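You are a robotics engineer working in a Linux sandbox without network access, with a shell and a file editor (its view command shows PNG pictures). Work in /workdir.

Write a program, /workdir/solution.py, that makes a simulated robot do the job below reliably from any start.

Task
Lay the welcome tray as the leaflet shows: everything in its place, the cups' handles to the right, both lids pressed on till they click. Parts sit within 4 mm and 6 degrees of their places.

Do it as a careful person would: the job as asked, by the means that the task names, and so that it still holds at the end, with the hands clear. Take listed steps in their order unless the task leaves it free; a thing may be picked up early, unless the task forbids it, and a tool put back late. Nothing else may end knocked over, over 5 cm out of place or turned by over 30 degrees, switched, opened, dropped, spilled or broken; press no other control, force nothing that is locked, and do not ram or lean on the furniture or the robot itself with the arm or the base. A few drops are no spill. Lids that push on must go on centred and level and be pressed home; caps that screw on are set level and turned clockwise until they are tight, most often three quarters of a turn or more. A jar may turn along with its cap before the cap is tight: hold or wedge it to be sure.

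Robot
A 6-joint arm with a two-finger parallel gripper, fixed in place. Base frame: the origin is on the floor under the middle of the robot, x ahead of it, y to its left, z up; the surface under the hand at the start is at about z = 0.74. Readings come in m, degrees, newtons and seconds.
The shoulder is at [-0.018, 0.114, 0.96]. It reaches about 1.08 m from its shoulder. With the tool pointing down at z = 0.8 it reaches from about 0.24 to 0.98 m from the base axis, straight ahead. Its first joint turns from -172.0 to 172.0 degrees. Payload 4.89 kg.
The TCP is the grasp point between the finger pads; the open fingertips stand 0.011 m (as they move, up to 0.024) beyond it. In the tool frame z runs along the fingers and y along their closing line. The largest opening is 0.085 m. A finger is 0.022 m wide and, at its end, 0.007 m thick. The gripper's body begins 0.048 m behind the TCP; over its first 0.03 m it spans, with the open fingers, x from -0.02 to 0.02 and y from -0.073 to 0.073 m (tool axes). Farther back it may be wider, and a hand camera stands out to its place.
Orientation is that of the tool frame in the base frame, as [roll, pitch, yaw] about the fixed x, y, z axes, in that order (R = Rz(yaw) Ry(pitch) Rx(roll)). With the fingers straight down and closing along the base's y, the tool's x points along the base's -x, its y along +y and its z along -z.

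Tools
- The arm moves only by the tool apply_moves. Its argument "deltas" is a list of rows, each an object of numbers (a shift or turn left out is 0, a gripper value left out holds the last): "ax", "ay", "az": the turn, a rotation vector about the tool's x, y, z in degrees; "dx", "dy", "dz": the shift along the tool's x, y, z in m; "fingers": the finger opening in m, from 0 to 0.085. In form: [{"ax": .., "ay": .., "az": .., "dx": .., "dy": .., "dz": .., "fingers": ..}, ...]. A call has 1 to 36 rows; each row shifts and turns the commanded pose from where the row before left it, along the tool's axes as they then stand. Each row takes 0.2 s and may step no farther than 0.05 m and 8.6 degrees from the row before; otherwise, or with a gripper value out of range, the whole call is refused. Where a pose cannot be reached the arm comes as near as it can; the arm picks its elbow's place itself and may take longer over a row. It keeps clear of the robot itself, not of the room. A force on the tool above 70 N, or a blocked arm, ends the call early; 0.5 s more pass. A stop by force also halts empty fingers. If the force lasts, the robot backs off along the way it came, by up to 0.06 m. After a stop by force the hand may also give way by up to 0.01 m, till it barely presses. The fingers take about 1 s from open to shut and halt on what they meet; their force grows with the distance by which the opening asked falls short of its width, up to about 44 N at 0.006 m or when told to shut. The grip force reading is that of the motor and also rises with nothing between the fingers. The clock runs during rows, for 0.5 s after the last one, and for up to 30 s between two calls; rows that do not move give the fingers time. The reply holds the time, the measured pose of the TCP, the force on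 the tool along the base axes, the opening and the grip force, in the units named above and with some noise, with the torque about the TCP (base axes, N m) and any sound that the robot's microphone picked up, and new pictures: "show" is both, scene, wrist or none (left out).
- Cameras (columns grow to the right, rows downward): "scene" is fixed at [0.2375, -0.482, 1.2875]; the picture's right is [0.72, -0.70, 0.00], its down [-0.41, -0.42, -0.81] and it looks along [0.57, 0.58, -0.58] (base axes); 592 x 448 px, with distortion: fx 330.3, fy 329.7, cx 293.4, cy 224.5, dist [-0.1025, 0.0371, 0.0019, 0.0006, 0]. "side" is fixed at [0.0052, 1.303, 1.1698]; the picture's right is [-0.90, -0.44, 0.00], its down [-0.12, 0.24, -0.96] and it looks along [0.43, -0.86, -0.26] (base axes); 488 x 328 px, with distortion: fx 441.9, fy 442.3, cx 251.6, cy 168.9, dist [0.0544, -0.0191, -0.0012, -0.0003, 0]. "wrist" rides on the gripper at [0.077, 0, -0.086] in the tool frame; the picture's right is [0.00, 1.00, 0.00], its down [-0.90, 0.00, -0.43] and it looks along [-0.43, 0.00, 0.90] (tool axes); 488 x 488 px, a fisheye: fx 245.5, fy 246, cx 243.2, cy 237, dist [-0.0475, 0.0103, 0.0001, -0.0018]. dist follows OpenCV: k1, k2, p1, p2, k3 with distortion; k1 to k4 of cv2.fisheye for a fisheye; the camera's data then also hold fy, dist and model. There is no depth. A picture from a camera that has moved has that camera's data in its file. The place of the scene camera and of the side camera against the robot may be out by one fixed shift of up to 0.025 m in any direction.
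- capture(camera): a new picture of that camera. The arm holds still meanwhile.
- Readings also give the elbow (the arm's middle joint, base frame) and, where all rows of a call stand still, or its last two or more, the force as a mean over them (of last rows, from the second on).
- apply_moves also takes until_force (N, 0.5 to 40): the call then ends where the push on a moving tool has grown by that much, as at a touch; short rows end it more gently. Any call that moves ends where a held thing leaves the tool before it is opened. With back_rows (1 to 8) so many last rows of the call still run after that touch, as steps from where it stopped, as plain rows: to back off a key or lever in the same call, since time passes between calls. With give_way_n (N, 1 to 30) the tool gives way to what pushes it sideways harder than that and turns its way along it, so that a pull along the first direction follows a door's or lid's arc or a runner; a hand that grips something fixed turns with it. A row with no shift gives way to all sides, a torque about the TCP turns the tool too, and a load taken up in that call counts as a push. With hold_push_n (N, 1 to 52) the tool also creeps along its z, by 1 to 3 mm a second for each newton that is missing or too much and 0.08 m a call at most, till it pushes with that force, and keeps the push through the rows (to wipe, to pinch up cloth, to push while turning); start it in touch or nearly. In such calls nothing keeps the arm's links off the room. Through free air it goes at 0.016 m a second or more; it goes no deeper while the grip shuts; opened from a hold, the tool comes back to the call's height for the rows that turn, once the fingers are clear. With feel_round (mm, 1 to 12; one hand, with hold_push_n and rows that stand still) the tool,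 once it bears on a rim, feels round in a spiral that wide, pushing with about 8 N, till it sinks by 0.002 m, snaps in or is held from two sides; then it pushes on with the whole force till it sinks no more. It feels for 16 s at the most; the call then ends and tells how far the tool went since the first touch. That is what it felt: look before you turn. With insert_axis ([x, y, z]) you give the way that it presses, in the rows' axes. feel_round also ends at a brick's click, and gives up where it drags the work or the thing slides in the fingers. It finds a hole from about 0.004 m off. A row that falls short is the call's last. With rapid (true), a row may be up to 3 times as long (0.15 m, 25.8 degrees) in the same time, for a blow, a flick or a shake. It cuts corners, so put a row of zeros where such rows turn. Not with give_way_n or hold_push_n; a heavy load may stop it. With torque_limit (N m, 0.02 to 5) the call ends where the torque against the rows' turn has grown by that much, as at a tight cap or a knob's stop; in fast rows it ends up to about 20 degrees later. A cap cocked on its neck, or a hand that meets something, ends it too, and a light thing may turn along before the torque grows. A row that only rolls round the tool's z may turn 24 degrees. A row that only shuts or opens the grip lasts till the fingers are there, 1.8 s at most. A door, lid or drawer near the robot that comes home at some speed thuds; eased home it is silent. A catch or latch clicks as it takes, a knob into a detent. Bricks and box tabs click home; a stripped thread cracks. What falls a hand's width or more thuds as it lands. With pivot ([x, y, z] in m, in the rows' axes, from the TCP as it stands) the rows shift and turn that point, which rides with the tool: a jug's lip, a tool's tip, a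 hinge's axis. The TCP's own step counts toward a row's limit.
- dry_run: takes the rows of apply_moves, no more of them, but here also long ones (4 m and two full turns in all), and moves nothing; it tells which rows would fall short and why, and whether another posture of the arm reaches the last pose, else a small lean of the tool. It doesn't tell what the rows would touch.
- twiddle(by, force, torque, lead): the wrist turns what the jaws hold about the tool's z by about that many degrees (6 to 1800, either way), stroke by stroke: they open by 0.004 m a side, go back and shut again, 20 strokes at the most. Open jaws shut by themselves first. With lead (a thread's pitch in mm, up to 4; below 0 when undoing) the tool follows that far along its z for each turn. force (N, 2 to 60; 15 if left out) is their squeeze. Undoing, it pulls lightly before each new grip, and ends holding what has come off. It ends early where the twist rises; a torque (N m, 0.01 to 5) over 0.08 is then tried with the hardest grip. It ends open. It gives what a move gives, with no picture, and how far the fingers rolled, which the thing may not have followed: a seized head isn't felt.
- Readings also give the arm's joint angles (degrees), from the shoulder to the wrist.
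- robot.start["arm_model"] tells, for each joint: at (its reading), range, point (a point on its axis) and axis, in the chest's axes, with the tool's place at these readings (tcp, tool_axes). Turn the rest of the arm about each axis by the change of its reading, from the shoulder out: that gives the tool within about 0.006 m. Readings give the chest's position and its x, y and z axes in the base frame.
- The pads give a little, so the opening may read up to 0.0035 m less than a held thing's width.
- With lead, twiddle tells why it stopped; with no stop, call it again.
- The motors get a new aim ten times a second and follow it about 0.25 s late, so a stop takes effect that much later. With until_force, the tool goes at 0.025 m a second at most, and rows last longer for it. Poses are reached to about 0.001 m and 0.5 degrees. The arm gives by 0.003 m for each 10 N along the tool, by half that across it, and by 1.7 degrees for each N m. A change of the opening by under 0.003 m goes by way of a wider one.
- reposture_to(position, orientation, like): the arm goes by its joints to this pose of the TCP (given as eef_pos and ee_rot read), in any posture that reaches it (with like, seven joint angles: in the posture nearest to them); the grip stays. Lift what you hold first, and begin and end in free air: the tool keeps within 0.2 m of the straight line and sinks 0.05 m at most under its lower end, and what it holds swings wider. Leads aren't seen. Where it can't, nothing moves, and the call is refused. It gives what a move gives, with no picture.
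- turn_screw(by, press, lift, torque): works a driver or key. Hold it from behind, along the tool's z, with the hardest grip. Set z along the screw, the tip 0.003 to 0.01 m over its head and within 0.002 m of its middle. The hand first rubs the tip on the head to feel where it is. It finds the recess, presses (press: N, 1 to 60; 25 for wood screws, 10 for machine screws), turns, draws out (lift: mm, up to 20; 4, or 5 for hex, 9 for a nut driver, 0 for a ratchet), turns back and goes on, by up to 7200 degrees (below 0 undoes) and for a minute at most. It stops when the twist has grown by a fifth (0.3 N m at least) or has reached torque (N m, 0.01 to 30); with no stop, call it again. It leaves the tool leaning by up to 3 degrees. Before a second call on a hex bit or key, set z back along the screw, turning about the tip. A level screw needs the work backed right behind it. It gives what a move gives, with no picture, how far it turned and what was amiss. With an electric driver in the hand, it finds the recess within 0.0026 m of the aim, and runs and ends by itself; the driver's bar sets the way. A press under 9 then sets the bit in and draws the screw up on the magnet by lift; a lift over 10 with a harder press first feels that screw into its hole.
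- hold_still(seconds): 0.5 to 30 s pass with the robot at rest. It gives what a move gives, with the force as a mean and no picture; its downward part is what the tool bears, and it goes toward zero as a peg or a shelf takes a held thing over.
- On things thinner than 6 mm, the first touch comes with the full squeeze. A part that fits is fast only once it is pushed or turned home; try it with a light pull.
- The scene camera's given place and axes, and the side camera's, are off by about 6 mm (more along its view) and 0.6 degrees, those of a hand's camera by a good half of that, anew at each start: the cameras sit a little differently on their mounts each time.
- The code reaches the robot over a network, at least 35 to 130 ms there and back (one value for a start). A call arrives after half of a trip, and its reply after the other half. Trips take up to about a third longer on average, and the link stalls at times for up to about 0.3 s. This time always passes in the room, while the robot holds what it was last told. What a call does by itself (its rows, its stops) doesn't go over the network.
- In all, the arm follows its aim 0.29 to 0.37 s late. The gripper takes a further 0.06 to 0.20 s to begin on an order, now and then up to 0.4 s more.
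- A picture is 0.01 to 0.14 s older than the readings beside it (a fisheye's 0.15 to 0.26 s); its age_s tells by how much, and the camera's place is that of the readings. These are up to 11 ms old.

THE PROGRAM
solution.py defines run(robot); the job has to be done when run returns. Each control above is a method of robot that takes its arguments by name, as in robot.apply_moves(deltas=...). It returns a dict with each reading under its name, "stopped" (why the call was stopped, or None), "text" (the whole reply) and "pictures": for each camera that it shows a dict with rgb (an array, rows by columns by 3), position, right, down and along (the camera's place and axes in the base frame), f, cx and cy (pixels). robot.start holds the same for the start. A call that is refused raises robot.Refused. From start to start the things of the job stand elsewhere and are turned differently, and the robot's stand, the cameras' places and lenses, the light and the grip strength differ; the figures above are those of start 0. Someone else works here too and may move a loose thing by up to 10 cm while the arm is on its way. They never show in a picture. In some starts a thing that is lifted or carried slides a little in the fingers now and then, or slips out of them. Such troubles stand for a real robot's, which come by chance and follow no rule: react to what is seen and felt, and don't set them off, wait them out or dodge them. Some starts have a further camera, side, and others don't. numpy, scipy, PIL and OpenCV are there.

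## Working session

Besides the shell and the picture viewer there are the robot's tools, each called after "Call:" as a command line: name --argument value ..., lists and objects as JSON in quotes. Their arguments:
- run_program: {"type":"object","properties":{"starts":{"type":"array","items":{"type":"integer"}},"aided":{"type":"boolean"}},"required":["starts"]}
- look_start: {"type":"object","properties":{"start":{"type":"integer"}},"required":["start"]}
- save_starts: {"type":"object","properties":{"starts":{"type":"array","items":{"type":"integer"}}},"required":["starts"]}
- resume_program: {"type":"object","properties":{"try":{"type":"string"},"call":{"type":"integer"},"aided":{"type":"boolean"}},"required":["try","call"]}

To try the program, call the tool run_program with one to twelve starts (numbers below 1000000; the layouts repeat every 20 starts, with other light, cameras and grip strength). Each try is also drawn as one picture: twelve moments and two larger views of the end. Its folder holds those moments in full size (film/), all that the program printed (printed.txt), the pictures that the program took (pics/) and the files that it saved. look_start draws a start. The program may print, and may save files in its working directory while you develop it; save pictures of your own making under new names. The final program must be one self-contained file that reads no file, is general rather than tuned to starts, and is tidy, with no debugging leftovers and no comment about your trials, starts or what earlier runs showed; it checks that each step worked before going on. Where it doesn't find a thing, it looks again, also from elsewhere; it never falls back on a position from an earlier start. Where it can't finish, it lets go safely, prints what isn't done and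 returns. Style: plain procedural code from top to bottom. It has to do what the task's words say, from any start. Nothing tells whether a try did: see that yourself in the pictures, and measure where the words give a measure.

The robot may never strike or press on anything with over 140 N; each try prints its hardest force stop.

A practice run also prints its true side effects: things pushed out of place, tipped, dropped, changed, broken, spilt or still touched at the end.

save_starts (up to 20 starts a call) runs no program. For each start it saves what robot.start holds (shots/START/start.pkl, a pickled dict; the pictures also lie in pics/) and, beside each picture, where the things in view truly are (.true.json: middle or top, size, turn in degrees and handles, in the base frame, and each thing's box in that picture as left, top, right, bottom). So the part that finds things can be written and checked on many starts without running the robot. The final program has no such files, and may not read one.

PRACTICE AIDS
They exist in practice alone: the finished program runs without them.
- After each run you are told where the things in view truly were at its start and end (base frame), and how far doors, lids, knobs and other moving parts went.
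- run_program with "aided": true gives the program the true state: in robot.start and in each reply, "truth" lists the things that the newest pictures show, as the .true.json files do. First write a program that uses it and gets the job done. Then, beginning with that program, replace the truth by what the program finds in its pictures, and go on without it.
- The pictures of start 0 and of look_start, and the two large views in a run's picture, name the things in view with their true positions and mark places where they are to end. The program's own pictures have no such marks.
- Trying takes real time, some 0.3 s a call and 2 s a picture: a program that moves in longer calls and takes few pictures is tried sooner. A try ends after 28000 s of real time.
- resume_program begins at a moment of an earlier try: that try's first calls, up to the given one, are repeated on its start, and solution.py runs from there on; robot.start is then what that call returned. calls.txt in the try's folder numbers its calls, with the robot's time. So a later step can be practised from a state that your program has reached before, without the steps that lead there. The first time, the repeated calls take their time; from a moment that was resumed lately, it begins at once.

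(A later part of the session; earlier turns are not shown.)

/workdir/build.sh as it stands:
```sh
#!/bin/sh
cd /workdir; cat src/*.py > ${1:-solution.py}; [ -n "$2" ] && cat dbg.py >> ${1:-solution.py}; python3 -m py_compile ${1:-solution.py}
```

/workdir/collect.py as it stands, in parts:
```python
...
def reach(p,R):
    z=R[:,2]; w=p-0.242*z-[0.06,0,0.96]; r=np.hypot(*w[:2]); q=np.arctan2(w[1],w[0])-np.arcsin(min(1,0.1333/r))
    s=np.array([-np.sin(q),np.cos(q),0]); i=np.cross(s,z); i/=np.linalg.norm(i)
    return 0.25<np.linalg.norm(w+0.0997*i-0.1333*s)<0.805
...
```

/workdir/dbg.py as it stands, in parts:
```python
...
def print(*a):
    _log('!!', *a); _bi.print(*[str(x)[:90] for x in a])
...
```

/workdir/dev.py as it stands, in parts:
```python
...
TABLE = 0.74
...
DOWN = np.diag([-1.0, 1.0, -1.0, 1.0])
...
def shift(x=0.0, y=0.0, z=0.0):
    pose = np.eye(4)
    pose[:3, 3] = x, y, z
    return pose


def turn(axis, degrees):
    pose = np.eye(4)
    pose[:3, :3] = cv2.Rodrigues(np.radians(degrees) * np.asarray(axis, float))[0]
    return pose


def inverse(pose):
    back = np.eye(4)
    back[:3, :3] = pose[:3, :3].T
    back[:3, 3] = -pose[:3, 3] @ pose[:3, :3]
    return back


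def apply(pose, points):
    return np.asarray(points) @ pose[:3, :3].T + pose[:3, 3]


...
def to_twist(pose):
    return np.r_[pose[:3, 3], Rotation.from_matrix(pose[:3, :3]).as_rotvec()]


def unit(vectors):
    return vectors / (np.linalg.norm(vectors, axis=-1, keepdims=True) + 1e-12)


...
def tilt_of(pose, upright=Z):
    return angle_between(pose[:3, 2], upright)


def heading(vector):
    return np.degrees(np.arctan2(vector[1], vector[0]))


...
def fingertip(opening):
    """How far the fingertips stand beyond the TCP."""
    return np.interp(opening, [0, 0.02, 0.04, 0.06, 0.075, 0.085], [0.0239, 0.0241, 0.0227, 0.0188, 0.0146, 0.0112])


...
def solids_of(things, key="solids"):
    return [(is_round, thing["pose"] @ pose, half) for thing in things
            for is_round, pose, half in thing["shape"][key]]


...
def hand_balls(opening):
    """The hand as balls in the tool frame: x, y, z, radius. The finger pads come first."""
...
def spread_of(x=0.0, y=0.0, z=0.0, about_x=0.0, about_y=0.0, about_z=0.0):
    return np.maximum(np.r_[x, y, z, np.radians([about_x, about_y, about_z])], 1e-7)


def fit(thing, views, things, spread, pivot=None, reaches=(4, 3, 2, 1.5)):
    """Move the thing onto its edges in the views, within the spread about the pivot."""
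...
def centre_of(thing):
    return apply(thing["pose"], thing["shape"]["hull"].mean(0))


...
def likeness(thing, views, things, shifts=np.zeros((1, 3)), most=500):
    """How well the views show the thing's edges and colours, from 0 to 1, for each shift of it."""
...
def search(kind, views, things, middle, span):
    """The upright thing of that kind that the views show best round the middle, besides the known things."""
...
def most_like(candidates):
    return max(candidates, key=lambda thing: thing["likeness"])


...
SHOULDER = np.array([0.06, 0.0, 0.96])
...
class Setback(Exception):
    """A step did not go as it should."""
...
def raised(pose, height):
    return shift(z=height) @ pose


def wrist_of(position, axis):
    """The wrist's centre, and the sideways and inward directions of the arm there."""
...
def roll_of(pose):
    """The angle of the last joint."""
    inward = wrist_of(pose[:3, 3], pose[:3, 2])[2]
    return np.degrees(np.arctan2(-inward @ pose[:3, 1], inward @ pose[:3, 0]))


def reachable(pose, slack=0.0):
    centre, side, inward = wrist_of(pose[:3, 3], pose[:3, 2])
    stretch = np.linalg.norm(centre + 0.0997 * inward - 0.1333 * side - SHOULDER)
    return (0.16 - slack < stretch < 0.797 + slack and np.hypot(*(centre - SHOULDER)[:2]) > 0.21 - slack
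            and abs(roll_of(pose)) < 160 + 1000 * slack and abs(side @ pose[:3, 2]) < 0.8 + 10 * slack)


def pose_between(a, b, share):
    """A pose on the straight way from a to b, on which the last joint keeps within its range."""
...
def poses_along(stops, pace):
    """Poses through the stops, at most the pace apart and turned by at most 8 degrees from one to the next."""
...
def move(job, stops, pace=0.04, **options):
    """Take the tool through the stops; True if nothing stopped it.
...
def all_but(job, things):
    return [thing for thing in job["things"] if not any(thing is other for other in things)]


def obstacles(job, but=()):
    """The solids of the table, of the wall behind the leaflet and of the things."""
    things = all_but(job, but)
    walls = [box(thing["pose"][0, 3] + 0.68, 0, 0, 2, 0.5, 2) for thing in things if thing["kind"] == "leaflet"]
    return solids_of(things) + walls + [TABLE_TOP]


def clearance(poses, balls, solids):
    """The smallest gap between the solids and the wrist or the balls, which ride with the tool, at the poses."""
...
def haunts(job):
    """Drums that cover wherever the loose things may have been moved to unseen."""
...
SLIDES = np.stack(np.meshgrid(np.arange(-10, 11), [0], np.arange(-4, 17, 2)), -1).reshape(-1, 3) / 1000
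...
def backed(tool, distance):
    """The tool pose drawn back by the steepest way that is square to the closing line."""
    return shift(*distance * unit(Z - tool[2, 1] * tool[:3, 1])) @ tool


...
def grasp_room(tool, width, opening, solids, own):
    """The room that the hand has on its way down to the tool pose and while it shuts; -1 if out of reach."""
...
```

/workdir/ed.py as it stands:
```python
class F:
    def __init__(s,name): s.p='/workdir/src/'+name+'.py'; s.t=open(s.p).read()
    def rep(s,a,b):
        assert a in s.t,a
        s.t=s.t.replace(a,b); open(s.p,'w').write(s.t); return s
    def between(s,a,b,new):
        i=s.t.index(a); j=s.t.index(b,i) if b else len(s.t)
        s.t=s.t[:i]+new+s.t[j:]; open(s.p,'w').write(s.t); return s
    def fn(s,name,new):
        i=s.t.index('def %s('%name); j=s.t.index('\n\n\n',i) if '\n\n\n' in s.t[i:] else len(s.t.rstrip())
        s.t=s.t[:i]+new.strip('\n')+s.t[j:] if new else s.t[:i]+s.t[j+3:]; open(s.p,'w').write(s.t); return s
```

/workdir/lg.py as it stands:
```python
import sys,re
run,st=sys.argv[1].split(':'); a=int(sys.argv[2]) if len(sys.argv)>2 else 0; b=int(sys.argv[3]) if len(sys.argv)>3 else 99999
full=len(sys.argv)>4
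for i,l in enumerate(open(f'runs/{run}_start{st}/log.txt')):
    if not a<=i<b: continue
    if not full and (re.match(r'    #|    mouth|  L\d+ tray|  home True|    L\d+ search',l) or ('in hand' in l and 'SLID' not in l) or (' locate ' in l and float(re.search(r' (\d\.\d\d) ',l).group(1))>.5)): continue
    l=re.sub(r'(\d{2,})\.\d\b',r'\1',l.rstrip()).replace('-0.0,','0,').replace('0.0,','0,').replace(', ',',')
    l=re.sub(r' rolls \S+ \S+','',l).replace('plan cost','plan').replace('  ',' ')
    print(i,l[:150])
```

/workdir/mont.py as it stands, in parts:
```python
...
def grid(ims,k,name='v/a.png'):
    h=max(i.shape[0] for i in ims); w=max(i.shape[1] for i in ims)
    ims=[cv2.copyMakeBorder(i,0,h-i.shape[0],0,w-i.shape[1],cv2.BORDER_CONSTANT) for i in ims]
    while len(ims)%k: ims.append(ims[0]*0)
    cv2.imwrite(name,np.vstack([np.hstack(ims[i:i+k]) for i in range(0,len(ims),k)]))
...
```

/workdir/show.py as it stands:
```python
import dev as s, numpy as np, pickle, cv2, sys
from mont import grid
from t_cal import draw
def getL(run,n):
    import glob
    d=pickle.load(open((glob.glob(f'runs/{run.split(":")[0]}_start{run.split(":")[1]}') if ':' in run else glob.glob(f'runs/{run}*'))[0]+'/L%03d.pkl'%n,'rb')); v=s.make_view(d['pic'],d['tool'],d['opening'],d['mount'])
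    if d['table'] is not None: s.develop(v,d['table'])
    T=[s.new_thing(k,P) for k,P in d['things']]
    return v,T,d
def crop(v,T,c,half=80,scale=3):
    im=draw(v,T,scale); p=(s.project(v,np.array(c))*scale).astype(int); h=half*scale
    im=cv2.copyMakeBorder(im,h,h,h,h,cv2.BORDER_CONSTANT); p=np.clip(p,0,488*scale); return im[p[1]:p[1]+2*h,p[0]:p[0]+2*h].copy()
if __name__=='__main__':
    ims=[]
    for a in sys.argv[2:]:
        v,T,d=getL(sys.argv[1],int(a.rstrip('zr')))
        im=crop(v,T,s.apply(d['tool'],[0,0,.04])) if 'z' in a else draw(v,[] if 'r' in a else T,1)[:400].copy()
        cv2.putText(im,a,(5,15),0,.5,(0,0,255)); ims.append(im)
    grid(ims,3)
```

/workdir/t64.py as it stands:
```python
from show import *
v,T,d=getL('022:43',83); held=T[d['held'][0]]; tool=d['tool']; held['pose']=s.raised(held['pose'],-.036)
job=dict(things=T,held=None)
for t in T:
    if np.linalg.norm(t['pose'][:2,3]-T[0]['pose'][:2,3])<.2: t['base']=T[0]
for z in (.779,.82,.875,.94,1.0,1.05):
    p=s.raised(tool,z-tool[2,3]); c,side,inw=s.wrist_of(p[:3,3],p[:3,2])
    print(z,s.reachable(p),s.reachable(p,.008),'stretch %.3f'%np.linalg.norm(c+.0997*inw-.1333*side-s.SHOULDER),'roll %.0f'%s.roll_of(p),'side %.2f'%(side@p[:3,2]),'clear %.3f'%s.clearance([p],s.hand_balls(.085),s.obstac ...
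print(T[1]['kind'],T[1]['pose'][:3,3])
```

```bash
cd /workdir && for s in 39 41 43 34; do echo "== $s"; grep -n "STEP cup" runs/022_start$s/log.txt | head -8; done; grep -A24 "STEP cup" runs/022_start43/log.txt | grep -v "^    #" | head -40 | cut -c1-200; cat t57.py
```

```text
== 39
191:STEP cup #359 t652
205:STEP cup #390 t707
233:STEP cup #421 t803
245:STEP cup #450 t854
257:STEP cup #470 t902
== 41
224:STEP cup #429 t809
237:STEP cup #449 t848
251:STEP cup #478 t898
280:STEP cup #509 t1000
292:STEP cup #537 t1052
323:STEP cup #568 t1138
335:STEP cup #597 t1195
364:STEP cup #627 t1279
== 43
177:STEP cup #311 t585
189:STEP cup #331 t625
203:STEP cup #361 t679
216:STEP cup #392 t764
218:STEP cup #398 t774
222:STEP cup #409 t791
224:STEP cup #415 t800
228:STEP cup #426 t818
== 34
181:STEP cup #336 t611
193:STEP cup #356 t650
199:STEP cup #371 t677
STEP cup #311 t585
  plan cost 4.1 lean 23>22 rolls 21 -133 tilt 0>0 at [1.9, -0.0, 58.6] w 0.059 open 0.075 from [738.4, -677.8, 740.0] 1s
  L69 locate  cup 0.72 [0.4, 0.1, 0.0] [0.0, 0.0, 0.9] at [738.1, -677.4, 740.0]
  L71 tray 0.62 [-0.1, -0.1, 0.0] [-0.0, 0.0, 0.0]
  L71 in hand 0.74>0.74 
    mouth True [-0.0, 0.6, 1.5]
  home True off seat [0.4, 0.3, -0.1]
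  L72 tray 0.67 [0.2, 0.0, 0.0] [-0.0, 0.0, -0.2]
  L72 locate  cup 0.63 [0.2, 0.5, -0.0] [-0.0, 0.0, -0.5] at [569.3, -157.0, 748.0]
  inspect True [0.3, -0.0, -0.0] [-0.0, -0.0, -0.3]
STEP cup #331 t625
  plan cost 3.6 lean 23>22 rolls 13 -1 tilt 0>0 at [-1.4, -1.4, 58.6] w 0.059 open 0.075 from [836.5, -571.4, 740.0] 1s
  L73 locate  cup 0.74 [-0.4, -1.1, 0.0] [0.0, -0.0, 1.0] at [835.5, -570.8, 740.0]
  L75 tray 0.59 [0.1, 0.4, 0.0] [-0.0, -0.0, -0.1]
  L75 in hand 0.80>0.80 
    mouth True [0.3, 0.9, 0.3]
  home True off seat [-0.5, 0.5, 0.2]
  L76 tray 0.66 [-0.1, -0.2, 0.0] [-0.0, -0.0, 0.0]
  L76 locate  cup 0.76 [-0.9, -1.1, 0.0] [0.0, -0.0, 10.0] at [570.9, -330.9, 748.0]
    L80 search cup 4 [572.0, -336.4] 0.66 tilt 179 [571.2, -336.8, 786.3] 21s
  L80 FOUND True cup tilt 179 [571.2, -336.8, 786.3] moved [-0.7, -0.4, 1.6] 
  inspect False [-1.0, -0.9, 74.9] [-179.7, 0.1, -1.4]
STEP cup #361 t679
  NO PLAN cup 0s
 ASIDE cup #361
  plan cost 51.2 lean 46>45 rolls -17 -5 tilt 179>90 at [-3.2, 5.5, 27.6] w 0.059 open 0.075 from [571.0, -330.6, 822.9] 9s
  L81 locate  cup 0.85 [-0.5, -1.0, -0.0] [-0.0, 0.0, 1.0] at [572.0, -330.2, 822.9]
  L83 in hand 0.62>0.72 SLID [-1.2, 2.1, 1.2] [4.9, 2.7, 0.1]
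    mouth True [1.0, 0.1, -0.5]
  home True off seat [0.6, 0.6, -0.0]
!! cup: there is no clear way
CHECK #387 t756
!! cup: there is no clear way
STEP cup #392 t764
!! cup: there is no clear way
STEP cup #398 t774
!! cup: there is no clear way
CHECK #404 t782
!! cup: there is no clear way
STEP cup #409 t791
import dev as s, numpy as np, pickle, glob, re, sys
def L(r,n): return pickle.load(open(f'{r}/L{n:03d}.pkl','rb'))
for r in sorted(sum((glob.glob(f'runs/{k}_start*/log.txt') for k in sys.argv[1:]),[])):
    r=r[:-8]; txt=open(r+'/log.txt').read()
    for m in re.finditer(r'STEP cup[^\n]*\n  plan cost \S+ lean (\S+) rolls (\S+) (\S+) [^\n]*\n  L(\d+) locate  cup \S+ \[[^\]]*\] (\[[^\]]*\])(?:(?!STEP).)*?L(\d+) in hand ([^\n]*)(?:(?!STEP).)*?L(\d+) locate  cup \S+ \[[^\]]*\] \[[^\]]*\] at (\[[^\]]*\])\n  inspect (\w+) \[[^\]]*\] (\[[^\]]*\])',txt,re.S):
        b=int(m[6]); d=L(r,b); i=d['held'][0]; g=s.inverse(d['things'][i][1])@d['tool']
        print(r[5:],'lean',m[1],'cam from handle %4.0f'%s.heading(g[:,0]),'first look',eval(m[5])[2],'seen',eval(m[11])[2])
```

```bash
cd /workdir && export OMP_NUM_THREADS=1 OPENBLAS_NUM_THREADS=1 && python3 t57.py 022 021 020 | awk '{print}' | sort -k7,7n | cut -c1-100
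```

```text
020_start12 lean 0>0 cam from handle -165 first look 0.6 seen 1.7
020_start13 lean 0>0 cam from handle -165 first look 0.4 seen 0.6
020_start16 lean 0>0 cam from handle -165 first look -0.1 seen 1.2
020_start5 lean 0>0 cam from handle -165 first look 0.5 seen 0.7
022_start33 lean 0>0 cam from handle -165 first look 0.4 seen 0.3
020_start17 lean 0>0 cam from handle -150 first look -0.3 seen 0.3
020_start7 lean 0>0 cam from handle -150 first look -0.0 seen 1.5
021_start20 lean 0>0 cam from handle -150 first look -0.5 seen 1.0
021_start27 lean 0>0 cam from handle -150 first look -0.1 seen 0.3
021_start28 lean 0>0 cam from handle -135 first look -0.8 seen -1.2
020_start12 lean 0>0 cam from handle -120 first look -0.3 seen 2.3
020_start16 lean 0>0 cam from handle -120 first look 0.3 seen -0.8
020_start17 lean 0>0 cam from handle -120 first look -0.0 seen -0.8
020_start5 lean 0>0 cam from handle -120 first look 0.3 seen -0.6
021_start20 lean 0>0 cam from handle -120 first look 0.5 seen -0.9
021_start22 lean 0>0 cam from handle -120 first look 0.5 seen 3.9
021_start25 lean 0>0 cam from handle -120 first look 0.5 seen -0.6
021_start28 lean 0>0 cam from handle -120 first look -0.5 seen -1.1
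020_start10 lean 0>0 cam from handle  -60 first look 1.1 seen -0.5
020_start7 lean 0>0 cam from handle  -60 first look 0.4 seen -0.2
021_start22 lean 0>0 cam from handle  -60 first look 0.8 seen -0.1
021_start26 lean 0>0 cam from handle  -60 first look 0.7 seen -0.6
021_start27 lean 0>0 cam from handle  -60 first look 0.7 seen -0.2
022_start32 lean 0>0 cam from handle  -60 first look -0.1 seen 0.5
022_start36 lean 0>0 cam from handle  -60 first look 0.6 seen -0.0
022_start37 lean 0>0 cam from handle  -60 first look 0.1 seen -0.4
022_start39 lean 0>0 cam from handle  -60 first look 0.1 seen -0.1
022_start39 lean 0>0 cam from handle  -60 first look 1.0 seen -0.1
022_start41 lean 0>0 cam from handle  -60 first look 0.7 seen -0.5
022_start36 lean 0>0 cam from handle  -59 first look 0.2 seen 0.2
021_start25 lean 7>7 cam from handle  -46 first look 0.9 seen -0.3
022_start38 lean 0>0 cam from handle  -46 first look 0.8 seen -0.5
021_start24 lean 8>8 cam from handle  -45 first look 1.1 seen 0.3
022_start33 lean 0>0 cam from handle  -45 first look 0.6 seen -0.4
022_start41 lean 0>0 cam from handle  -45 first look 0.4 seen 1.0
020_start13 lean 0>0 cam from handle  -30 first look -0.1 seen -0.1
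020_start9 lean 0>0 cam from handle  -30 first look -0.5 seen -0.3
021_start24 lean 0>0 cam from handle  -15 first look -0.2 seen 2.4
020_start19 lean 0>0 cam from handle   -0 first look 0.1 seen 0.2
022_start43 lean 23>22 cam from handle    0 first look 0.9 seen -0.3
021_start26 lean 0>0 cam from handle   16 first look -3.7 seen 3.7
022_start34 lean 0>0 cam from handle   45 first look -0.7 seen -2.2
022_start35 lean 0>0 cam from handle   45 first look 0.2 seen -2.8
022_start32 lean 0>0 cam from handle   46 first look 0.4 seen 0.2
022_start37 lean 0>0 cam from handle   46 first look -0.4 seen -0.4
022_start35 lean 0>0 cam from handle   60 first look -0.5 seen 0.1
022_start38 lean 0>0 cam from handle   60 first look -1.1 seen 0.4
020_start18 lean 0>0 cam from handle  165 first look -0.7 seen 0.2
```

```bash
cd /workdir && export OMP_NUM_THREADS=1 OPENBLAS_NUM_THREADS=1 && cat > t66.py <<'E'
from show import *
ims=[]
for run,ns in (('022:43',(73,74,75,76)),('022:39',(81,82,83,84))):
    for n in ns:
        v,T,d=getL(run,n); cup=min([t for t in T if t['kind']=='cup'],key=lambda t:np.linalg.norm(s.centre_of(t)-d['tool'][:3,3]))
        im=crop(v,[cup],s.centre_of(cup),120,2); cv2.putText(im,run+' %d'%n,(5,15),0,.5,(0,0,255)); ims.append(im)
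grid(ims,4)
E
python3 t66.py
```

```text
(no output)
```

View /workdir/v/a.png

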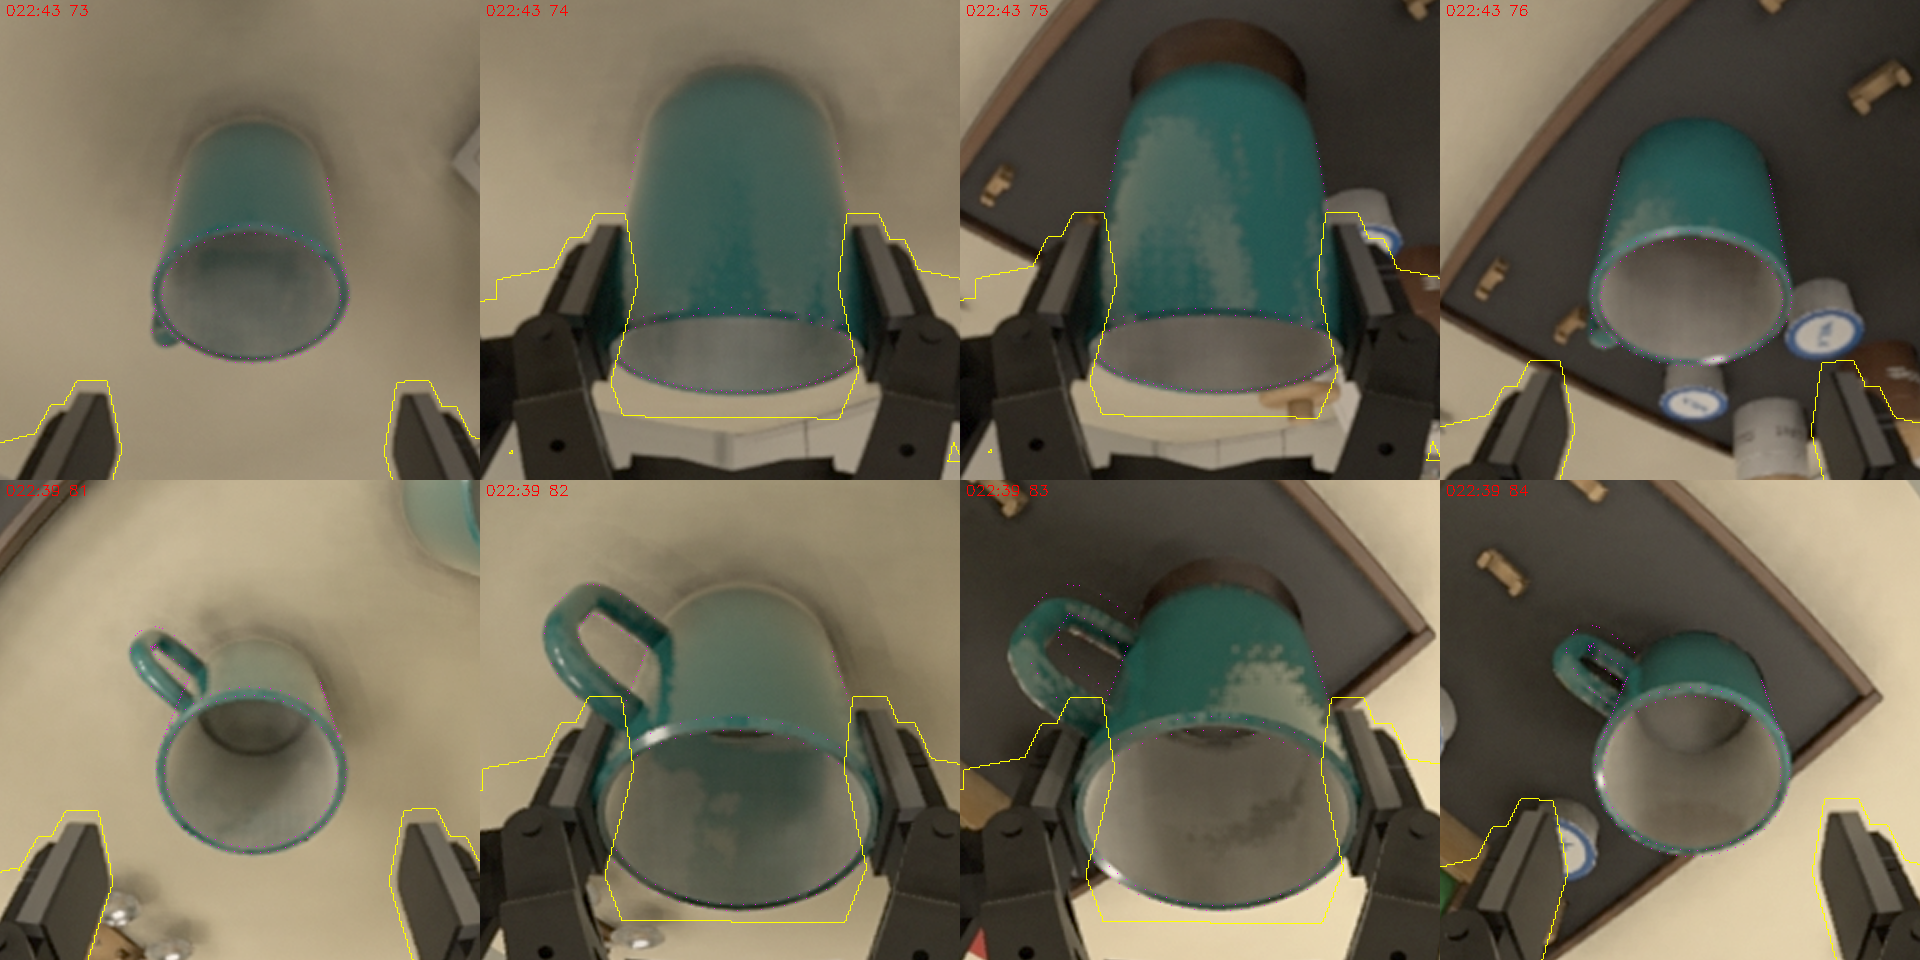

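```bash
cd /workdir && export OMP_NUM_THREADS=1 OPENBLAS_NUM_THREADS=1 && PYTHONPATH=. python3 - <<'E'
from ed import F
g=F('g_handle')
g.fn('fit_in_hand','''
def fit_in_hand(job, view):
    """Find whether and how the held thing has slid between the pads; a cup may also have turned between them."""
    thing, things, tool = job["held"], job["things"], job["tool"]
    pads, start = tool @ shift(z=fingertip(job["reading"]["opening"]) - 0.006), thing["pose"]

    def fitted(pose, cost):
        slid = dict(thing, pose=pose)
        fit(slid, [view], others, spread_of(0.001, 0.0003, 0.002, 0.5, 2, 2), pads, (3, 2, 1.5))
        return dict(slid, likeness=likeness(slid, [view], others)[0] - cost, cost=cost)

    others, tries = all_but(job, [thing]), []
    for tilt in range(-36, 37, 3):
        pose = pads @ turn(Y, tilt) @ inverse(pads) @ start
        shifts, costs = SLIDES @ tool[:3, :3].T, np.abs(SLIDES) @ [6, 0, 3] + 0.004 * abs(tilt)
        scores = likeness(dict(thing, pose=pose), [view], others, shifts) - costs
        tries.append((scores.max(), tilt, shift(*shifts[scores.argmax()]) @ pose, costs[scores.argmax()]))
    unmoved = dict(thing, likeness=likeness(thing, [view], others)[0] + 0.03, cost=0.0)
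    best = most_like([unmoved] + [fitted(pose, cost) for _, _, pose, cost in sorted(tries)[-3:]])
    if thing["kind"] == "cup" and start[:3, 0] @ tool[:3, 0] > 0:
        turns = [turn(Z, angle) for angle in range(-15, 16, 3)]
        best = most_like([best] + [fitted(best["pose"] @ one, best["cost"]) for one in turns])
    thing["pose"], job["in hand"] = best["pose"], inverse(tool) @ best["pose"]
''')
g.rep('''    thing, things, tool = job["held"], job["things"], job["tool"]
    pads, start''','''    thing, others, tool, tries = job["held"], all_but(job, [job["held"]]), job["tool"], []
    pads, start''').rep('''    others, tries = all_but(job, [thing]), []
''','')
E
./build.sh dev.py; cat > t67.py <<'E'
from show import *
import glob,re,multiprocessing as mp
def cases(pat,runs):
    for f in sorted(sum((glob.glob(f'runs/{k}_start*/log.txt') for k in runs),[])):
        run=f[5:8]+':'+f.split('start')[1].split('/')[0]
        for m in re.finditer(r'L(\d+) in hand ([^\n]*)',open(f).read()): yield run,int(m[1]),m[2],pat
def work(c):
    v,T,d=getL(c[0],c[1]); t=T[d['held'][0]]
    if not re.search(c[3],t['kind']): return
    job=dict(things=T,held=t,tool=d['tool'],reading=dict(opening=d['opening'])); b=t['pose']; l0=s.likeness(t,[v],T)[0]
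    s.fit_in_hand(job,v); tw=s.to_twist(s.inverse(b)@t['pose'])
    return c[0],c[1],t['kind'],'was',c[2],'| now %.2f>%.2f'%(l0,s.likeness(t,[v],T)[0]),*([(tw[:3]*1e3).round(1),np.degrees(tw[3:]).round(1)] if abs(tw).max()>1e-6 else [])
if __name__=='__main__':
    for r in mp.Pool(2).imap(work,list(cases(sys.argv[1],sys.argv[2:]))):
        if r: print(*r)
E
python3 t67.py cup 022 021
```

```text
021:20 80 cup was 0.81>0.81  | now 0.84>0.84
021:20 84 cup was 0.75>0.75  | now 0.81>0.81
021:22 75 cup was 0.76>0.76  | now 0.84>0.84
021:22 79 cup was 0.76>0.76  | now 0.83>0.83
021:24 79 cup was 0.71>0.74 SLID [-1.1, 0.3, -0.3] [0.4, 0.8, 1.1] | now 0.77>0.83 [-0.8  0.2 -0.2] [0.4 0.6 2.7]
021:24 83 cup was 0.79>0.79  | now 0.84>0.84
021:25 70 cup was 0.79>0.79  | now 0.84>0.84
021:25 74 cup was 0.70>0.70  | now 0.80>0.80
021:26 71 cup was 0.66>0.66  | now 0.73>0.78 [-0.4 -0.2 -0. ] [-0.1  0.4  4. ]
021:26 75 cup was 0.75>0.75  | now 0.83>0.83
021:27 70 cup was 0.75>0.75  | now 0.83>0.83
021:27 74 cup was 0.84>0.84  | now 0.85>0.85
021:28 73 cup was 0.74>0.74  | now 0.82>0.82
021:28 77 cup was 0.74>0.74  | now 0.80>0.80
022:32 88 cup was 0.70>0.70  | now 0.79>0.79
022:32 92 cup was 0.67>0.67  | now 0.75>0.75
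022:33 80 cup was 0.67>0.67  | now 0.76>0.76
022:33 84 cup was 0.81>0.81  | now 0.85>0.85
022:34 81 cup was 0.68>0.68  | now 0.79>0.79
022:34 92 cup was 0.70>0.70  | now 0.78>0.78
022:35 99 cup was 0.74>0.74  | now 0.79>0.79
022:35 103 cup was 0.74>0.74  | now 0.77>0.77
022:36 91 cup was 0.65>0.65  | now 0.76>0.76
022:36 95 cup was 0.69>0.69  | now 0.79>0.79
022:37 70 cup was 0.63>0.67 SLID [-0.0, -0.1, 0.1] [-0.2, 0.3, -2.2] | now 0.75>0.80 [-0.  -0.1  0.1] [-0.2  0.3 -2.3]
022:37 74 cup was 0.70>0.70  | now 0.79>0.79
022:38 83 cup was 0.71>0.71  | now 0.80>0.80
022:38 87 cup was 0.74>0.74  | now 0.80>0.80
022:39 83 cup was 0.59>0.59  | now 0.70>0.81 [-0.3  0.2 -0.2] [0.6 0.5 5.8]
022:39 91 cup was 0.63>0.63  | now 0.63>0.63
022:39 99 cup was 0.50>0.64 SLID [1.9, 3.5, -0.3] [4.8, -2.6, -0.2] | now 0.50>0.64 [ 1.9  3.5 -0.3] [ 4.8 -2.6 -0.2]
022:39 106 cup was 0.73>0.73  | now 0.83>0.83
022:39 110 cup was 0.69>0.69  | now 0.81>0.81
022:41 103 cup was 0.66>0.69 SLID [-0.4, 0.5, -0.2] [0.6, 0.5, 2.2] | now 0.74>0.79 [-0.6  0.6 -0.3] [0.7 0.5 2.1]
022:41 107 cup was 0.69>0.69  | now 0.75>0.79 [-0.2  0.6 -0.2] [ 0.3  0.  -4.6]
022:41 115 cup was 0.57>0.64 SLID [-2.0, 3.0, 0.6] [5.2, 3.2, -0.2] | now 0.57>0.64 [-2.   3.   0.6] [ 5.2  3.2 -0.2]
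022:41 123 cup was 0.58>0.58  | now 0.58>0.58
022:41 130 cup was 0.72>0.72  | now 0.78>0.78
022:41 139 cup was 0.59>0.65 SLID [-1.2, 2.1, 0.9] [4.5, 2.3, 0.3] | now 0.59>0.67 [-2.9  5.3  0.2] [7.4 3.9 0.4]
022:41 146 cup was 0.58>0.58  | now 0.58>0.58
022:41 154 cup was 0.71>0.71  | now 0.77>0.77
022:43 71 cup was 0.74>0.74  | now 0.80>0.80
022:43 75 cup was 0.80>0.80  | now 0.83>0.83
022:43 83 cup was 0.62>0.72 SLID [-1.2, 2.1, 1.2] [4.9, 2.7, 0.1] | now 0.62>0.78 [-4.2  7.9 -0.2] [10.1  5.3  0.5]
```

```bash
cd /workdir && export OMP_NUM_THREADS=1 OPENBLAS_NUM_THREADS=1 && PYTHONPATH=. python3 - <<'E'
from ed import F
e=F('e_arm')
e.fn('travel','''
def tucked(pose):
    """The pose brought high up and to an easy reach."""
    out = (wrist_of(pose[:3, 3], pose[:3, 2])[0] - SHOULDER)[:2]
    return shift(*0.55 * unit(out) - out, max(0, TABLE + 0.24 - pose[2, 3])) @ pose


def find_way(job, goal):
    """The stops between going up and coming down at the goal, on the lowest way that keeps clear of everything."""
    start, held = job["aim"], job["held"]
    balls = hand_balls(job["reading"]["opening"])
    if held:
        hull = apply(job["in hand"], held["shape"]["hull"])
        balls = np.vstack([balls, np.c_[hull, np.zeros(len(hull))]])
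    solids, slack = obstacles(job, [held]) + haunts(job), 0.008 if reachable(start, 0.008) else 0.02
    lowest = max(min(start[2, 3], goal[2, 3]), 0 if held else TABLE + 0.12)
    ways = [(rise + 0.05 * bend, rise, bend) for rise in np.arange(0, 0.32, 0.01) for bend in range(5)]
    for _, rise, bend in sorted(ways):
        a, b = (raised(pose, max(0, lowest + rise - pose[2, 3])) for pose in (start, goal))
        detours = [[]] + [[shift(-inward) @ pose_between(a, b, 0.5)] for inward in (0.1, 0.2, 0.3)]
        stops = [a] + (detours + [[tucked(a), tucked(b)]])[bend] + [b]
        across = poses_along(stops, 0.02)
        if all(reachable(pose, slack) for pose in across) and clearance(across, balls, solids) > 0.015:
            return stops
    raise Setback("there is no clear way")


def travel(job, goal):
    """Go up, across and down to the goal."""
    way, held = find_way(job, goal), job["held"]
    pace, guard = 0.025 if held else 0.04, dict(until_force=8) if held or goal[2, 3] < TABLE + 0.1 else {}
    for stops, options in ((way[:1], {}), (way[1:], {}), ([goal], guard)):
        if np.abs(stops[-1] - job["aim"]).max() > 0.004 and not move(job, stops, pace, **options):
            raise Setback("the arm was stopped on its way")
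    if np.linalg.norm((job["tool"] - goal)[:3, 3]) > 0.006:
        raise Setback("the arm fell short")
''')
F('h_run').rep('''    move(job, [raised(job["tool"], max(0.0, TABLE + 0.2 - job["tool"][2, 3]))])''','''    clear = raised(job["tool"], max(0.0, TABLE + 0.2 - job["tool"][2, 3]))
    if reachable(clear):
        move(job, [clear])''')
g=F('g_handle')
g.rep("min(depth / 2, 0.006)","min(depth / 2, 0.012)")
g.rep('''job["tool"] @ shift(z=-advance) if touched''','''job["tool"] @ shift(z=0.001 - advance) if touched''')
E
./build.sh dev.py; cat > t68.py <<'E'
from show import *
import time
rng=np.random.default_rng(0); n=bad=tk=0
for run in ('022:43','022:36','022:35','022:32'):
    v,T,d=getL(run,14)
    for t in T: t['base']=None
    job=dict(things=T,held=None,reading=dict(opening=.06)); P=np.array([t['pose'][:2,3] for t in T if t['kind']!='leaflet']); lo,hi=P.min(0)-.08,P.max(0)+.08
    sol=s.obstacles(job)
    def rand():
        while True:
            p=s.shift(*rng.uniform(lo,hi),.78)@s.turn(s.Z,rng.uniform(0,360))@s.DOWN@s.turn(s.Y,rng.choice([0,0,15,-15,30,-30,45,-45,60,-60]))
            if s.grasp_room(p,.05,.06,sol,[])>.001: return p
    for k in range(60):
        a,b=rand(),rand(); job['aim']=s.backed(a,.095); g=s.backed(b,.085); n+=1; t0=time.time()
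        try: w=s.find_way(job,g); tk+=len(w)==4
        except s.Setback: bad+=1; print(run,a[:3,3].round(2),a[:3,2].round(2),b[:3,3].round(2),b[:3,2].round(2),'clr %.3f %.3f'%tuple(s.clearance([s.backed(p,.1)],s.hand_balls(.06),sol+s.haunts(job)) for p in (a,b)),'%.1fs'%(time.time()-t0))
print(n,bad,tk)
E
time python3 t68.py
```

```text
Still running in the background as job /tmp/bash_jobs.1000/bbff13cca00e (pid 3332).
```

```bash
cd /workdir && python3 lg.py 022:41 0 75 f | grep -v "tray 0\|mouth" | cut -c1-140 | head -70
```

```text
0 stock #22 tr79 le77 re83 gr81 ye80 cu76 cu76 co77 su80 mi84 mi82 mi85 mi84 ra76 li78 li74 di68 sp75 di0 di0 sp0 sp0 [1.7,1.6,-0.7] [-0.3,0
1 STEP rack #22 t48
2  plan 0.3 lean 0>0 tilt 0>0 at [0,0,41] w 0.058 open 0.074 from [604,407,740] 0s
3  L12 locate rack 0.81 [0.3,-0.1,-0.0] [0,0,-0.1] at [604,407,740]
4   #29 t71 [0.6047,0.4077,0.7809] F [-0.7,0.2,-0.5] op 0.0584 20 |
6  L14 in hand 0.84>0.84
8   #38 t88 [0.6691,0.1485,0.7889] F [0,0.1,0.1] op 0.0584 20 | touch
9  home True off seat [-0.3,-0.4,0.0]
11  L15 locate rack 0.83 [-0.4,0,-0.0] [0,0,0.2] at [669,148,748]
12  inspect True [0.2,-0.1,-0.0] [0,0,0.3]
13 STEP divider #42 t94
14  plan 0.0 lean 0>0 tilt 0>0 at [0,0,61] w 0.004 open 0.020 from [518,411,744] 0s
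15  L16 locate divider 0.77 [-0.1,-0.5,-0.0] [0,0,-0.6] at [519,411,744]
16   #49 t107 [0.5195,0.4114,0.8057] F [-0.6,0.3,0.9] op 0.004 17 |
17   #52 t112 [0.6025,0.2804,0.8858] F [-0.4,-0.4,-0.8] op 0.0 17 | stopped in row 9: the held thing left the tool; the commanded pose is no
18 !! divider: it slipped out of the fingers
19 STEP divider #57 t118
20   L22 search divider 4 [602,280] 0.84 tilt 89 [561,340,741] 9s
21   L26 search divider 4 [561,340] 0.82 tilt 89 [561,340,741] 8s
22  L26 FOUND True divider tilt 89 [561,340,741] moved [-40,59,-109]
23  NO PLAN divider 0s
24  ASIDE divider #81
25  plan 8.2 lean 44>45 tilt 89>0 at [21,0,55] w 0.050 open 0.066 from [561,367,741] 2s
26  L27 locate divider 0.85 [0,0.3,-0.2] [-0.2,0,-0.0] at [561,367,741]
27   #90 t186 [0.5616,0.3116,0.7608] F [0.8,-0.6,1.3] op 0.0662 0.5 | touch
28   #92 t188 [0.5617,0.3094,0.7643] F [-0.3,-0.4,1.0] op 0.0399 0.4 | stopped in row 2: the held thing left the tool; the commanded pose is
29 !! divider: the fingers missed it
30 CHECK #96 t197
32  L29 locate rack 0.86 [0.1,-0.6,-0.0] [0,0,-0.0] at [668,148,748]
33 STEP divider #98 t200
34   L33 search divider 4 [561,340] 0.84 tilt 91 [560,344,741] 8s
35  L33 FOUND True divider tilt 91 [560,344,741] moved [-0.5,3.8,-0.4]
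36  NO PLAN divider 0s
37  ASIDE divider #107
38  plan 7.9 lean 44>45 tilt 91>180 at [21,0,-1.9] w 0.050 open 0.066 from [564,371,741] 2s
39  L34 locate divider 0.84 [0,0.2,-0.2] [0,0,-0.0] at [564,371,741]
40   #116 t240 [0.5651,0.3729,0.76] F [0.1,-0.3,1.1] op 0.0661 0.0 | touch
41 !! divider: the fingers missed it
42 STEP divider #122 t251
43   L39 search divider 4 [560,344] 0.88 tilt 91 [589,301,741] 9s
44  L39 FOUND True divider tilt 91 [589,301,741] moved [28,-43,0.2]
45  NO PLAN divider 0s
46  ASIDE divider #131
47  plan 8.1 lean 52>38 tilt 91>180 at [20,0,-4.8] w 0.050 open 0.066 from [593,328,741] 2s
48  L40 locate divider 0.83 [0,0,-0.3] [0.2,0,-0.0] at [593,328,741]
49   #140 t291 [0.5937,0.3324,0.7594] F [0.1,0,0.9] op 0.0665 0.2 | touch
50   #142 t295 [0.5933,0.3355,0.762] F [0,0.1,-0.1] op 0.0499 20 |
51  L42 in hand 0.72>0.72
53   #151 t312 [0.3828,0.4316,0.8011] F [-0.1,0.4,1.1] op 0.0499 20 | touch
54  home True off seat [0.7,0.8,-1.8]
55   L46 search divider 4 [396,445] 0.82 tilt 180 [396,444,766] 7s
56  L46 FOUND True divider tilt 180 [396,444,766] moved [0.1,-0.5,-2.2]
57 CHECK #162 t329
59  L47 locate rack 0.85 [0,-0.5,-0.0] [0,0,-0.0] at [668,148,748]
60 STEP divider #164 t340
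61  plan 0.3 lean 0>0 tilt 180>180 at [0,0,-7.9] w 0.004 open 0.020 from [396,444,793] 0s
62  L48 locate divider 0.79 [-0.1,0,0.0] [0,0,0.6] at [396,444,793]
63   #171 t353 [0.3964,0.4455,0.8021] F [-0.6,-0.3,-0.7] op 0.0039 17 |
66   #180 t370 [0.6673,0.1737,0.8138] F [0.4,-0.8,1.5] op 0.0039 17 | touch
67  home True off seat [-0.5,0.5,-0.5]
69  L51 locate divider 0.57 [-0.3,0.3,0.0] [0,0,0.2] at [668,173,806]
70  inspect True [-0.4,-0.2,0.0] [0,0,-0.2]
71 STEP divider #184 t375
72  plan 0.0 lean 0>0 tilt 0>0 at [0,0,61] w 0.004 open 0.020 from [518,459,744] 0s
73  L52 locate divider 0.66 [0.5,-0.2,-0.0] [0,0,-0.8] at [518,459,744]
74   #191 t387 [0.5178,0.4589,0.8058] F [0.3,-0.2,-0.5] op 0.0041 17 |
```

```bash
cd /workdir && cat /tmp/bash_jobs.1000/bbff13cca00e/stdout; ps aux | grep t68 | head -3; which py-spy; kill -INT $(pgrep -f "python3 t68.py"); sleep 2; cat /tmp/bash_jobs.1000/bbff13cca00e/stdout; tail -20 /tmp/bash_jobs.1000/bbff13cca00e/stderr
```

```text
agent     3376  0.0  0.0   4320  2624 ?        S    13:24   0:00 grep t68which: no py-spy in (/usr/local/sbin:/usr/local/bin:/usr/sbin:/usr/bin:/sbin:/bin)
kill: usage: kill [-s sigspec | -n signum | -sigspec] pid | jobspec ... or kill -l [sigspec]
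```

```bash
cd /workdir && kill -INT 3339; sleep 3; cat /tmp/bash_jobs.1000/bbff13cca00e/stdout | tail -40; tail -20 /tmp/bash_jobs.1000/bbff13cca00e/stderr; ps aux | grep t68 | head -3
```

```text
  File "/workdir/t68.py", line 15, in <module>
    try: w=s.find_way(job,g); tk+=len(w)==4
           ~~~~~~~~~~^^^^^^^
  File "/workdir/dev.py", line 1135, in find_way
    across = poses_along(stops, 0.02)
  File "/workdir/dev.py", line 1017, in poses_along
    steps = np.array([to_twist(inverse(p) @ q) for p, q in zip(leg, leg[1:])])
                      ~~~~~~~~^^^^^^^^^^^^^^^^
  File "/workdir/dev.py", line 46, in to_twist
    return np.r_[pose[:3, 3], Rotation.from_matrix(pose[:3, :3]).as_rotvec()]
                              ~~~~~~~~~~~~~~~~~~~~^^^^^^^^^^^^^^
  File "scipy/spatial/transform/_rotation.pyx", line 1159, in scipy.spatial.transform._rotation.Rotation.from_matrix
    u, s, vh = gufunc(a, signature=signature)
               ~~~~~~^^^^^^^^^^^^^^^^^^^^^^^^
KeyboardInterrupt

real	9m54.545s
user	9m53.197s
sys	0m0.686s
agent     3405  0.0  0.0   4320  2668 ?        S    13:24   0:00 grep t68
```

```bash
cd /workdir && export OMP_NUM_THREADS=1 OPENBLAS_NUM_THREADS=1 && PYTHONPATH=. python3 - <<'E'
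from ed import F
e=F('e_arm')
e.rep('''        while excess > 1:
            count = max(count + 1, int(count * excess))''','''        while excess > 1 and count < 200:
            count = int(np.clip(count * excess, count + 1, 200))''')
e.rep('''        across = poses_along(stops, 0.02)
        if all(reachable(pose, slack) for pose in across) and clearance(across, balls, solids) > 0.015:
            return stops
''','''        if all(reachable(pose, slack) for pose in stops):
            across = poses_along(stops, 0.02)
            if all(reachable(pose, slack) for pose in across) and clearance(across, balls, solids) > 0.015:
                return stops
''')
E
./build.sh dev.py; time timeout 300 python3 -u t68.py
```

```text
240 0 1
real	0m11.542s
user	0m11.420s
sys	0m0.056s
```

```bash
cd /workdir && export OMP_NUM_THREADS=1 OPENBLAS_NUM_THREADS=1 && sed -i 's/range(60)/range(300)/' t68.py && (timeout 300 python3 -u t68.py > t68.out &) ; cat >> t64.py <<'E'
job['reading']=dict(opening=.068)
for z in (.875,.94):
  for g in ([.53,-.69,.87],[.6,.4,.9],[.8,-.3,.95]):
    job['aim']=s.raised(tool,z-tool[2,3])
    try: print(z,[p[:3,3].round(2) for p in s.find_way(job,s.shift(*g)@s.DOWN)])
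    except s.Setback as e: print(z,e)
E
python3 t64.py | tail -6; python3 lg.py 022:36 | sed -n 1,40p
```

```text
0.875 [array([0.75, 0.03, 0.88]), array([ 0.53, -0.69,  0.87])]
0.875 [array([0.75, 0.03, 0.88]), array([0.6, 0.4, 0.9])]
0.875 [array([0.75, 0.03, 0.88]), array([ 0.8 , -0.3 ,  0.95])]
0.94 [array([0.75, 0.03, 0.94]), array([ 0.53, -0.69,  0.87])]
0.94 [array([0.75, 0.03, 0.94]), array([0.6, 0.4, 0.9])]
0.94 [array([0.75, 0.03, 0.94]), array([ 0.8 , -0.3 ,  0.95])]
0 stock #22 tr77 le72 re75 gr84 ye82 cu77 cu73 co80 su82 mi88 mi85 mi85 mi84 ra77 li77 li79 di72 sp76 di0 di0 sp0 sp0 [-0.8,-2.5,-3.0] [-0.1,0.1,0.0]
1 STEP rack #22 t47
2  plan 0.4 lean 0>0 tilt 0>0 at [0,0,41] w 0.058 open 0.074 from [654,431,740] 0s
5 !! rack: the hand touched something
6 STEP rack #32 t76
8  L17 FOUND True rack tilt 0 [652,487,753] moved [-1.5,56,0.0]
9  plan 0.5 lean 0>0 tilt 0>0 at [0,0,41] w 0.058 open 0.074 from [652,487,740] 0s
19  inspect True [-0.2,-0.5,-0.0] [0,0,0.3]
20 STEP divider #61 t132
21  plan 0.0 lean 0>0 tilt 0>0 at [0,0,61] w 0.004 open 0.020 from [518,461,744] 0s
27  home False off seat [-0.5,0.2,32]
31  home False off seat [0.2,0,31]
34  home False off seat [0.4,0.9,31]
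40  inspect True [0.4,1.1,-0.0] [0,0,-0.5]
41 STEP divider #92 t180
42  plan 0.0 lean 0>0 tilt 0>0 at [0,0,61] w 0.004 open 0.020 from [518,509,744] 0s
51  inspect True [-0.4,0,-0.0] [0,0,-0.5]
52 STEP red pack #112 t214
53  NO PLAN red pack 0s
54  ASIDE red pack #112
55  NO PLAN red pack 0s
56  ASIDE green pack #112
57  plan 0.0 lean 0>0 tilt 0>0 at [0,0,64] w 0.042 open 0.058 from [785,400,740] 0s
65  L37 FOUND True green pack tilt 0 [679,430,776] moved [0.8,0.4,-2.0]
66 STEP red pack #139 t257
67  NO PLAN red pack 0s
68  ASIDE red pack #139
69  NO PLAN red pack 0s
70 STEP green pack #139 t257
71  plan 0.2 lean 0>0 tilt 0>0 at [0,0,64] w 0.042 open 0.058 from [679,430,740] 0s
81  inspect True [0.1,-0.1,0.0] [0,0,0.1]
82 STEP yellow pack #157 t292
83  plan 0.3 lean 0>0 tilt 0>0 at [0,0,64] w 0.042 open 0.058 from [706,589,740] 0s
87 !! yellow pack: it slipped out of the fingers
88 STEP yellow pack #173 t318
91  L52 FOUND True yellow pack tilt 0 [704,530,776] moved [1.5,102,-99]
92  plan 0.2 lean 0>0 tilt 0>0 at [0,0,64] w 0.042 open 0.058 from [704,530,740] 0s
102  inspect True [-0.1,0.4,0.0] [0,0,-0.7]
103 STEP coffee canister #215 t392
104  plan 0.0 lean 0>0 tilt 0>0 at [0,0,49] w 0.048 open 0.064 from [791,-156,740] 0s
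```

```bash
cd /workdir && export OMP_NUM_THREADS=1 OPENBLAS_NUM_THREADS=1 && cat t68.out; python3 lg.py 022:36 | grep -A8 "STEP red" | tail -12; grep -n "L[0-9]* locate  red" runs/022_start36/log.txt; cat > t69.py <<'E'
from show import *
v,T,d=getL('022:36',29); red=[t for t in T if t['kind']=='red pack'][0]; print(red['pose'][:3,3],s.heading(red['pose'][:3,0]))
for t in T: print(t['kind'],t['pose'][:3,3].round(3),round(s.heading(t['pose'][:3,0])),end='; ')
print()
job=dict(things=T,held=None)
rows=[]
for h in red['shape']['holds']:
    tool=red['pose']@h['grasp']
    if s.tilt_of(tool,-s.Z)>40 or abs(tool[2,1])>.7: continue
    way=[s.backed(tool,x) for x in (0,.012,.03,.06,.1)]
    r={t['kind']:s.clearance(way,s.hand_balls(h['width']+.005),s.solids_of([t])) for t in T}
    r['wall']=s.clearance(way,s.hand_balls(h['width']+.005),s.obstacles(job)[-2:-1])
    k=min(r,key=r.get); rows.append((r[k],k,s.reachable(tool),s.reachable(way[-1]),round(s.tilt_of(tool,-s.Z)),round(s.roll_of(tool)),tool[:3,2].round(2),h['cost']))
for r in sorted(rows,key=lambda r:-r[0])[:14]: print(r)
E
python3 t69.py; python3 show.py 022:36 10 30 29
```

```text
82 STEP yellow pack #157 t292
83  plan 0.3 lean 0>0 tilt 0>0 at [0,0,64] w 0.042 open 0.058 from [706,589,740] 0s
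--
268 STEP red pack #457 t813
270  L109 FOUND True red pack tilt 0 [875,425,776] moved [0,0.3,0.0]
271  plan 3.6 lean 15>15 tilt 0>0 at [-2.2,0,64] w 0.042 open 0.051 from [875,425,740] 0s
281  inspect True [-0.5,1.1,0.0] [0,0,-0.1]
282 CHECK #485 t864
285  L114 locate divider 0.45 [0,0,0.0] [0,0,0.0] at [691,208,752]
286  L114 locate divider 0.42 [0,0,0.0] [0,0,0.0] at [691,159,752]
302 !! The tray is laid.
303 END calls 491 looks 114 cpu 67
273:  L110 locate  red pack 0.92 [-0.0, -0.0, 0.0] [-0.0, -0.0, 0.0] at [875.7, 425.9, 740.0]
281:  L113 locate  red pack 0.89 [0.1, -0.6, 0.0] [0.0, -0.0, -0.1] at [688.2, 233.9, 752.0]
288:  L114 locate  red pack 0.88 [0.2, -1.5, 0.0] [0.0, -0.0, 0.7] at [688.7, 234.0, 752.0]
[0.87574082 0.425589   0.74      ] 25.88589632407576
tray [0.603 0.092 0.74 ] -88; leaflet [0.878 0.14  0.74 ] -90; red pack [0.876 0.426 0.74 ] 26; green pack [0.786 0.4   0.74 ] 49; yellow pack [0.707 0.589 0.74 ] 56; cup [ 0.608 -0.185  0.74 ] -74; cup [ 0.642 -0.359  0.74 ] -9; coffee canister [ 0.791 -0.156  0.74 ] 0; sugar canister [ 0.47  -0.398  0.74 ] 0; milk [0.463 0.608 0.74 ] 0; milk [0.541 0.389 0.74 ] 0; milk [0.408 0.164 0.74 ] 0; milk [0.469 0.398 0.74 ] 0; rack [0.689 0.183 0.748] -88; lid [ 0.484 -0.175  0.74 ] 0; lid [ 0.402 -0.152  0.74 ] 0; divider stand [0.518 0.485 0.74 ] 90; spoon stand [ 0.461 -0.27   0.74 ] -90; divider [0.689 0.208 0.752] -88; divider [0.689 0.159 0.805] 92; spoon [ 0.482 -0.248  0.75 ] -90; spoon [ 0.482 -0.292  0.75 ] -90; 
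(np.float64(0.0024999999999999567), 'red pack', np.False_, np.False_, 23, -91, array([ 0.17, -0.34, -0.92]), 0.0)
(np.float64(0.0024999999999999567), 'red pack', np.False_, np.False_, 23, 89, array([ 0.17, -0.34, -0.92]), 0.0)
(np.float64(0.002499999999999943), 'red pack', np.False_, np.False_, 7, -6, array([-0.12, -0.06, -0.99]), 0.0)
(np.float64(0.002499999999999943), 'red pack', np.False_, np.False_, 7, 174, array([-0.12, -0.06, -0.99]), 0.0)
(np.float64(0.002499999999999936), 'red pack', np.False_, np.False_, 0, 83, array([ 0., -0., -1.]), 0.0)
(np.float64(0.0024999999999999324), 'red pack', np.False_, np.False_, 0, -7, array([ 0., -0., -1.]), 0.0)
(np.float64(0.0024999999999999324), 'red pack', np.False_, np.False_, 30, -89, array([ 0.22, -0.45, -0.87]), 0.0)
(np.float64(0.0024999999999999324), 'red pack', np.False_, np.False_, 38, -86, array([ 0.27, -0.55, -0.79]), 0.0)
(np.float64(0.0024999999999999324), 'red pack', np.False_, np.False_, 0, 173, array([ 0., -0., -1.]), 0.0)
(np.float64(0.0024999999999999324), 'red pack', np.False_, np.False_, 38, 94, array([ 0.27, -0.55, -0.79]), 0.0)
(np.float64(0.0024999999999999324), 'red pack', np.False_, np.False_, 30, 91, array([ 0.22, -0.45, -0.87]), 0.0)
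(np.float64(0.0024999999999999324), 'red pack', np.False_, np.False_, 8, 85, array([ 0.06, -0.12, -0.99]), 0.0)
(np.float64(0.0024999999999999255), 'red pack', np.False_, np.False_, 15, -6, array([-0.23, -0.11, -0.97]), 0.0)
(np.float64(0.002499999999999922), 'red pack', np.False_, np.False_, 15, 174, array([-0.23, -0.11, -0.97]), 0.0)
```

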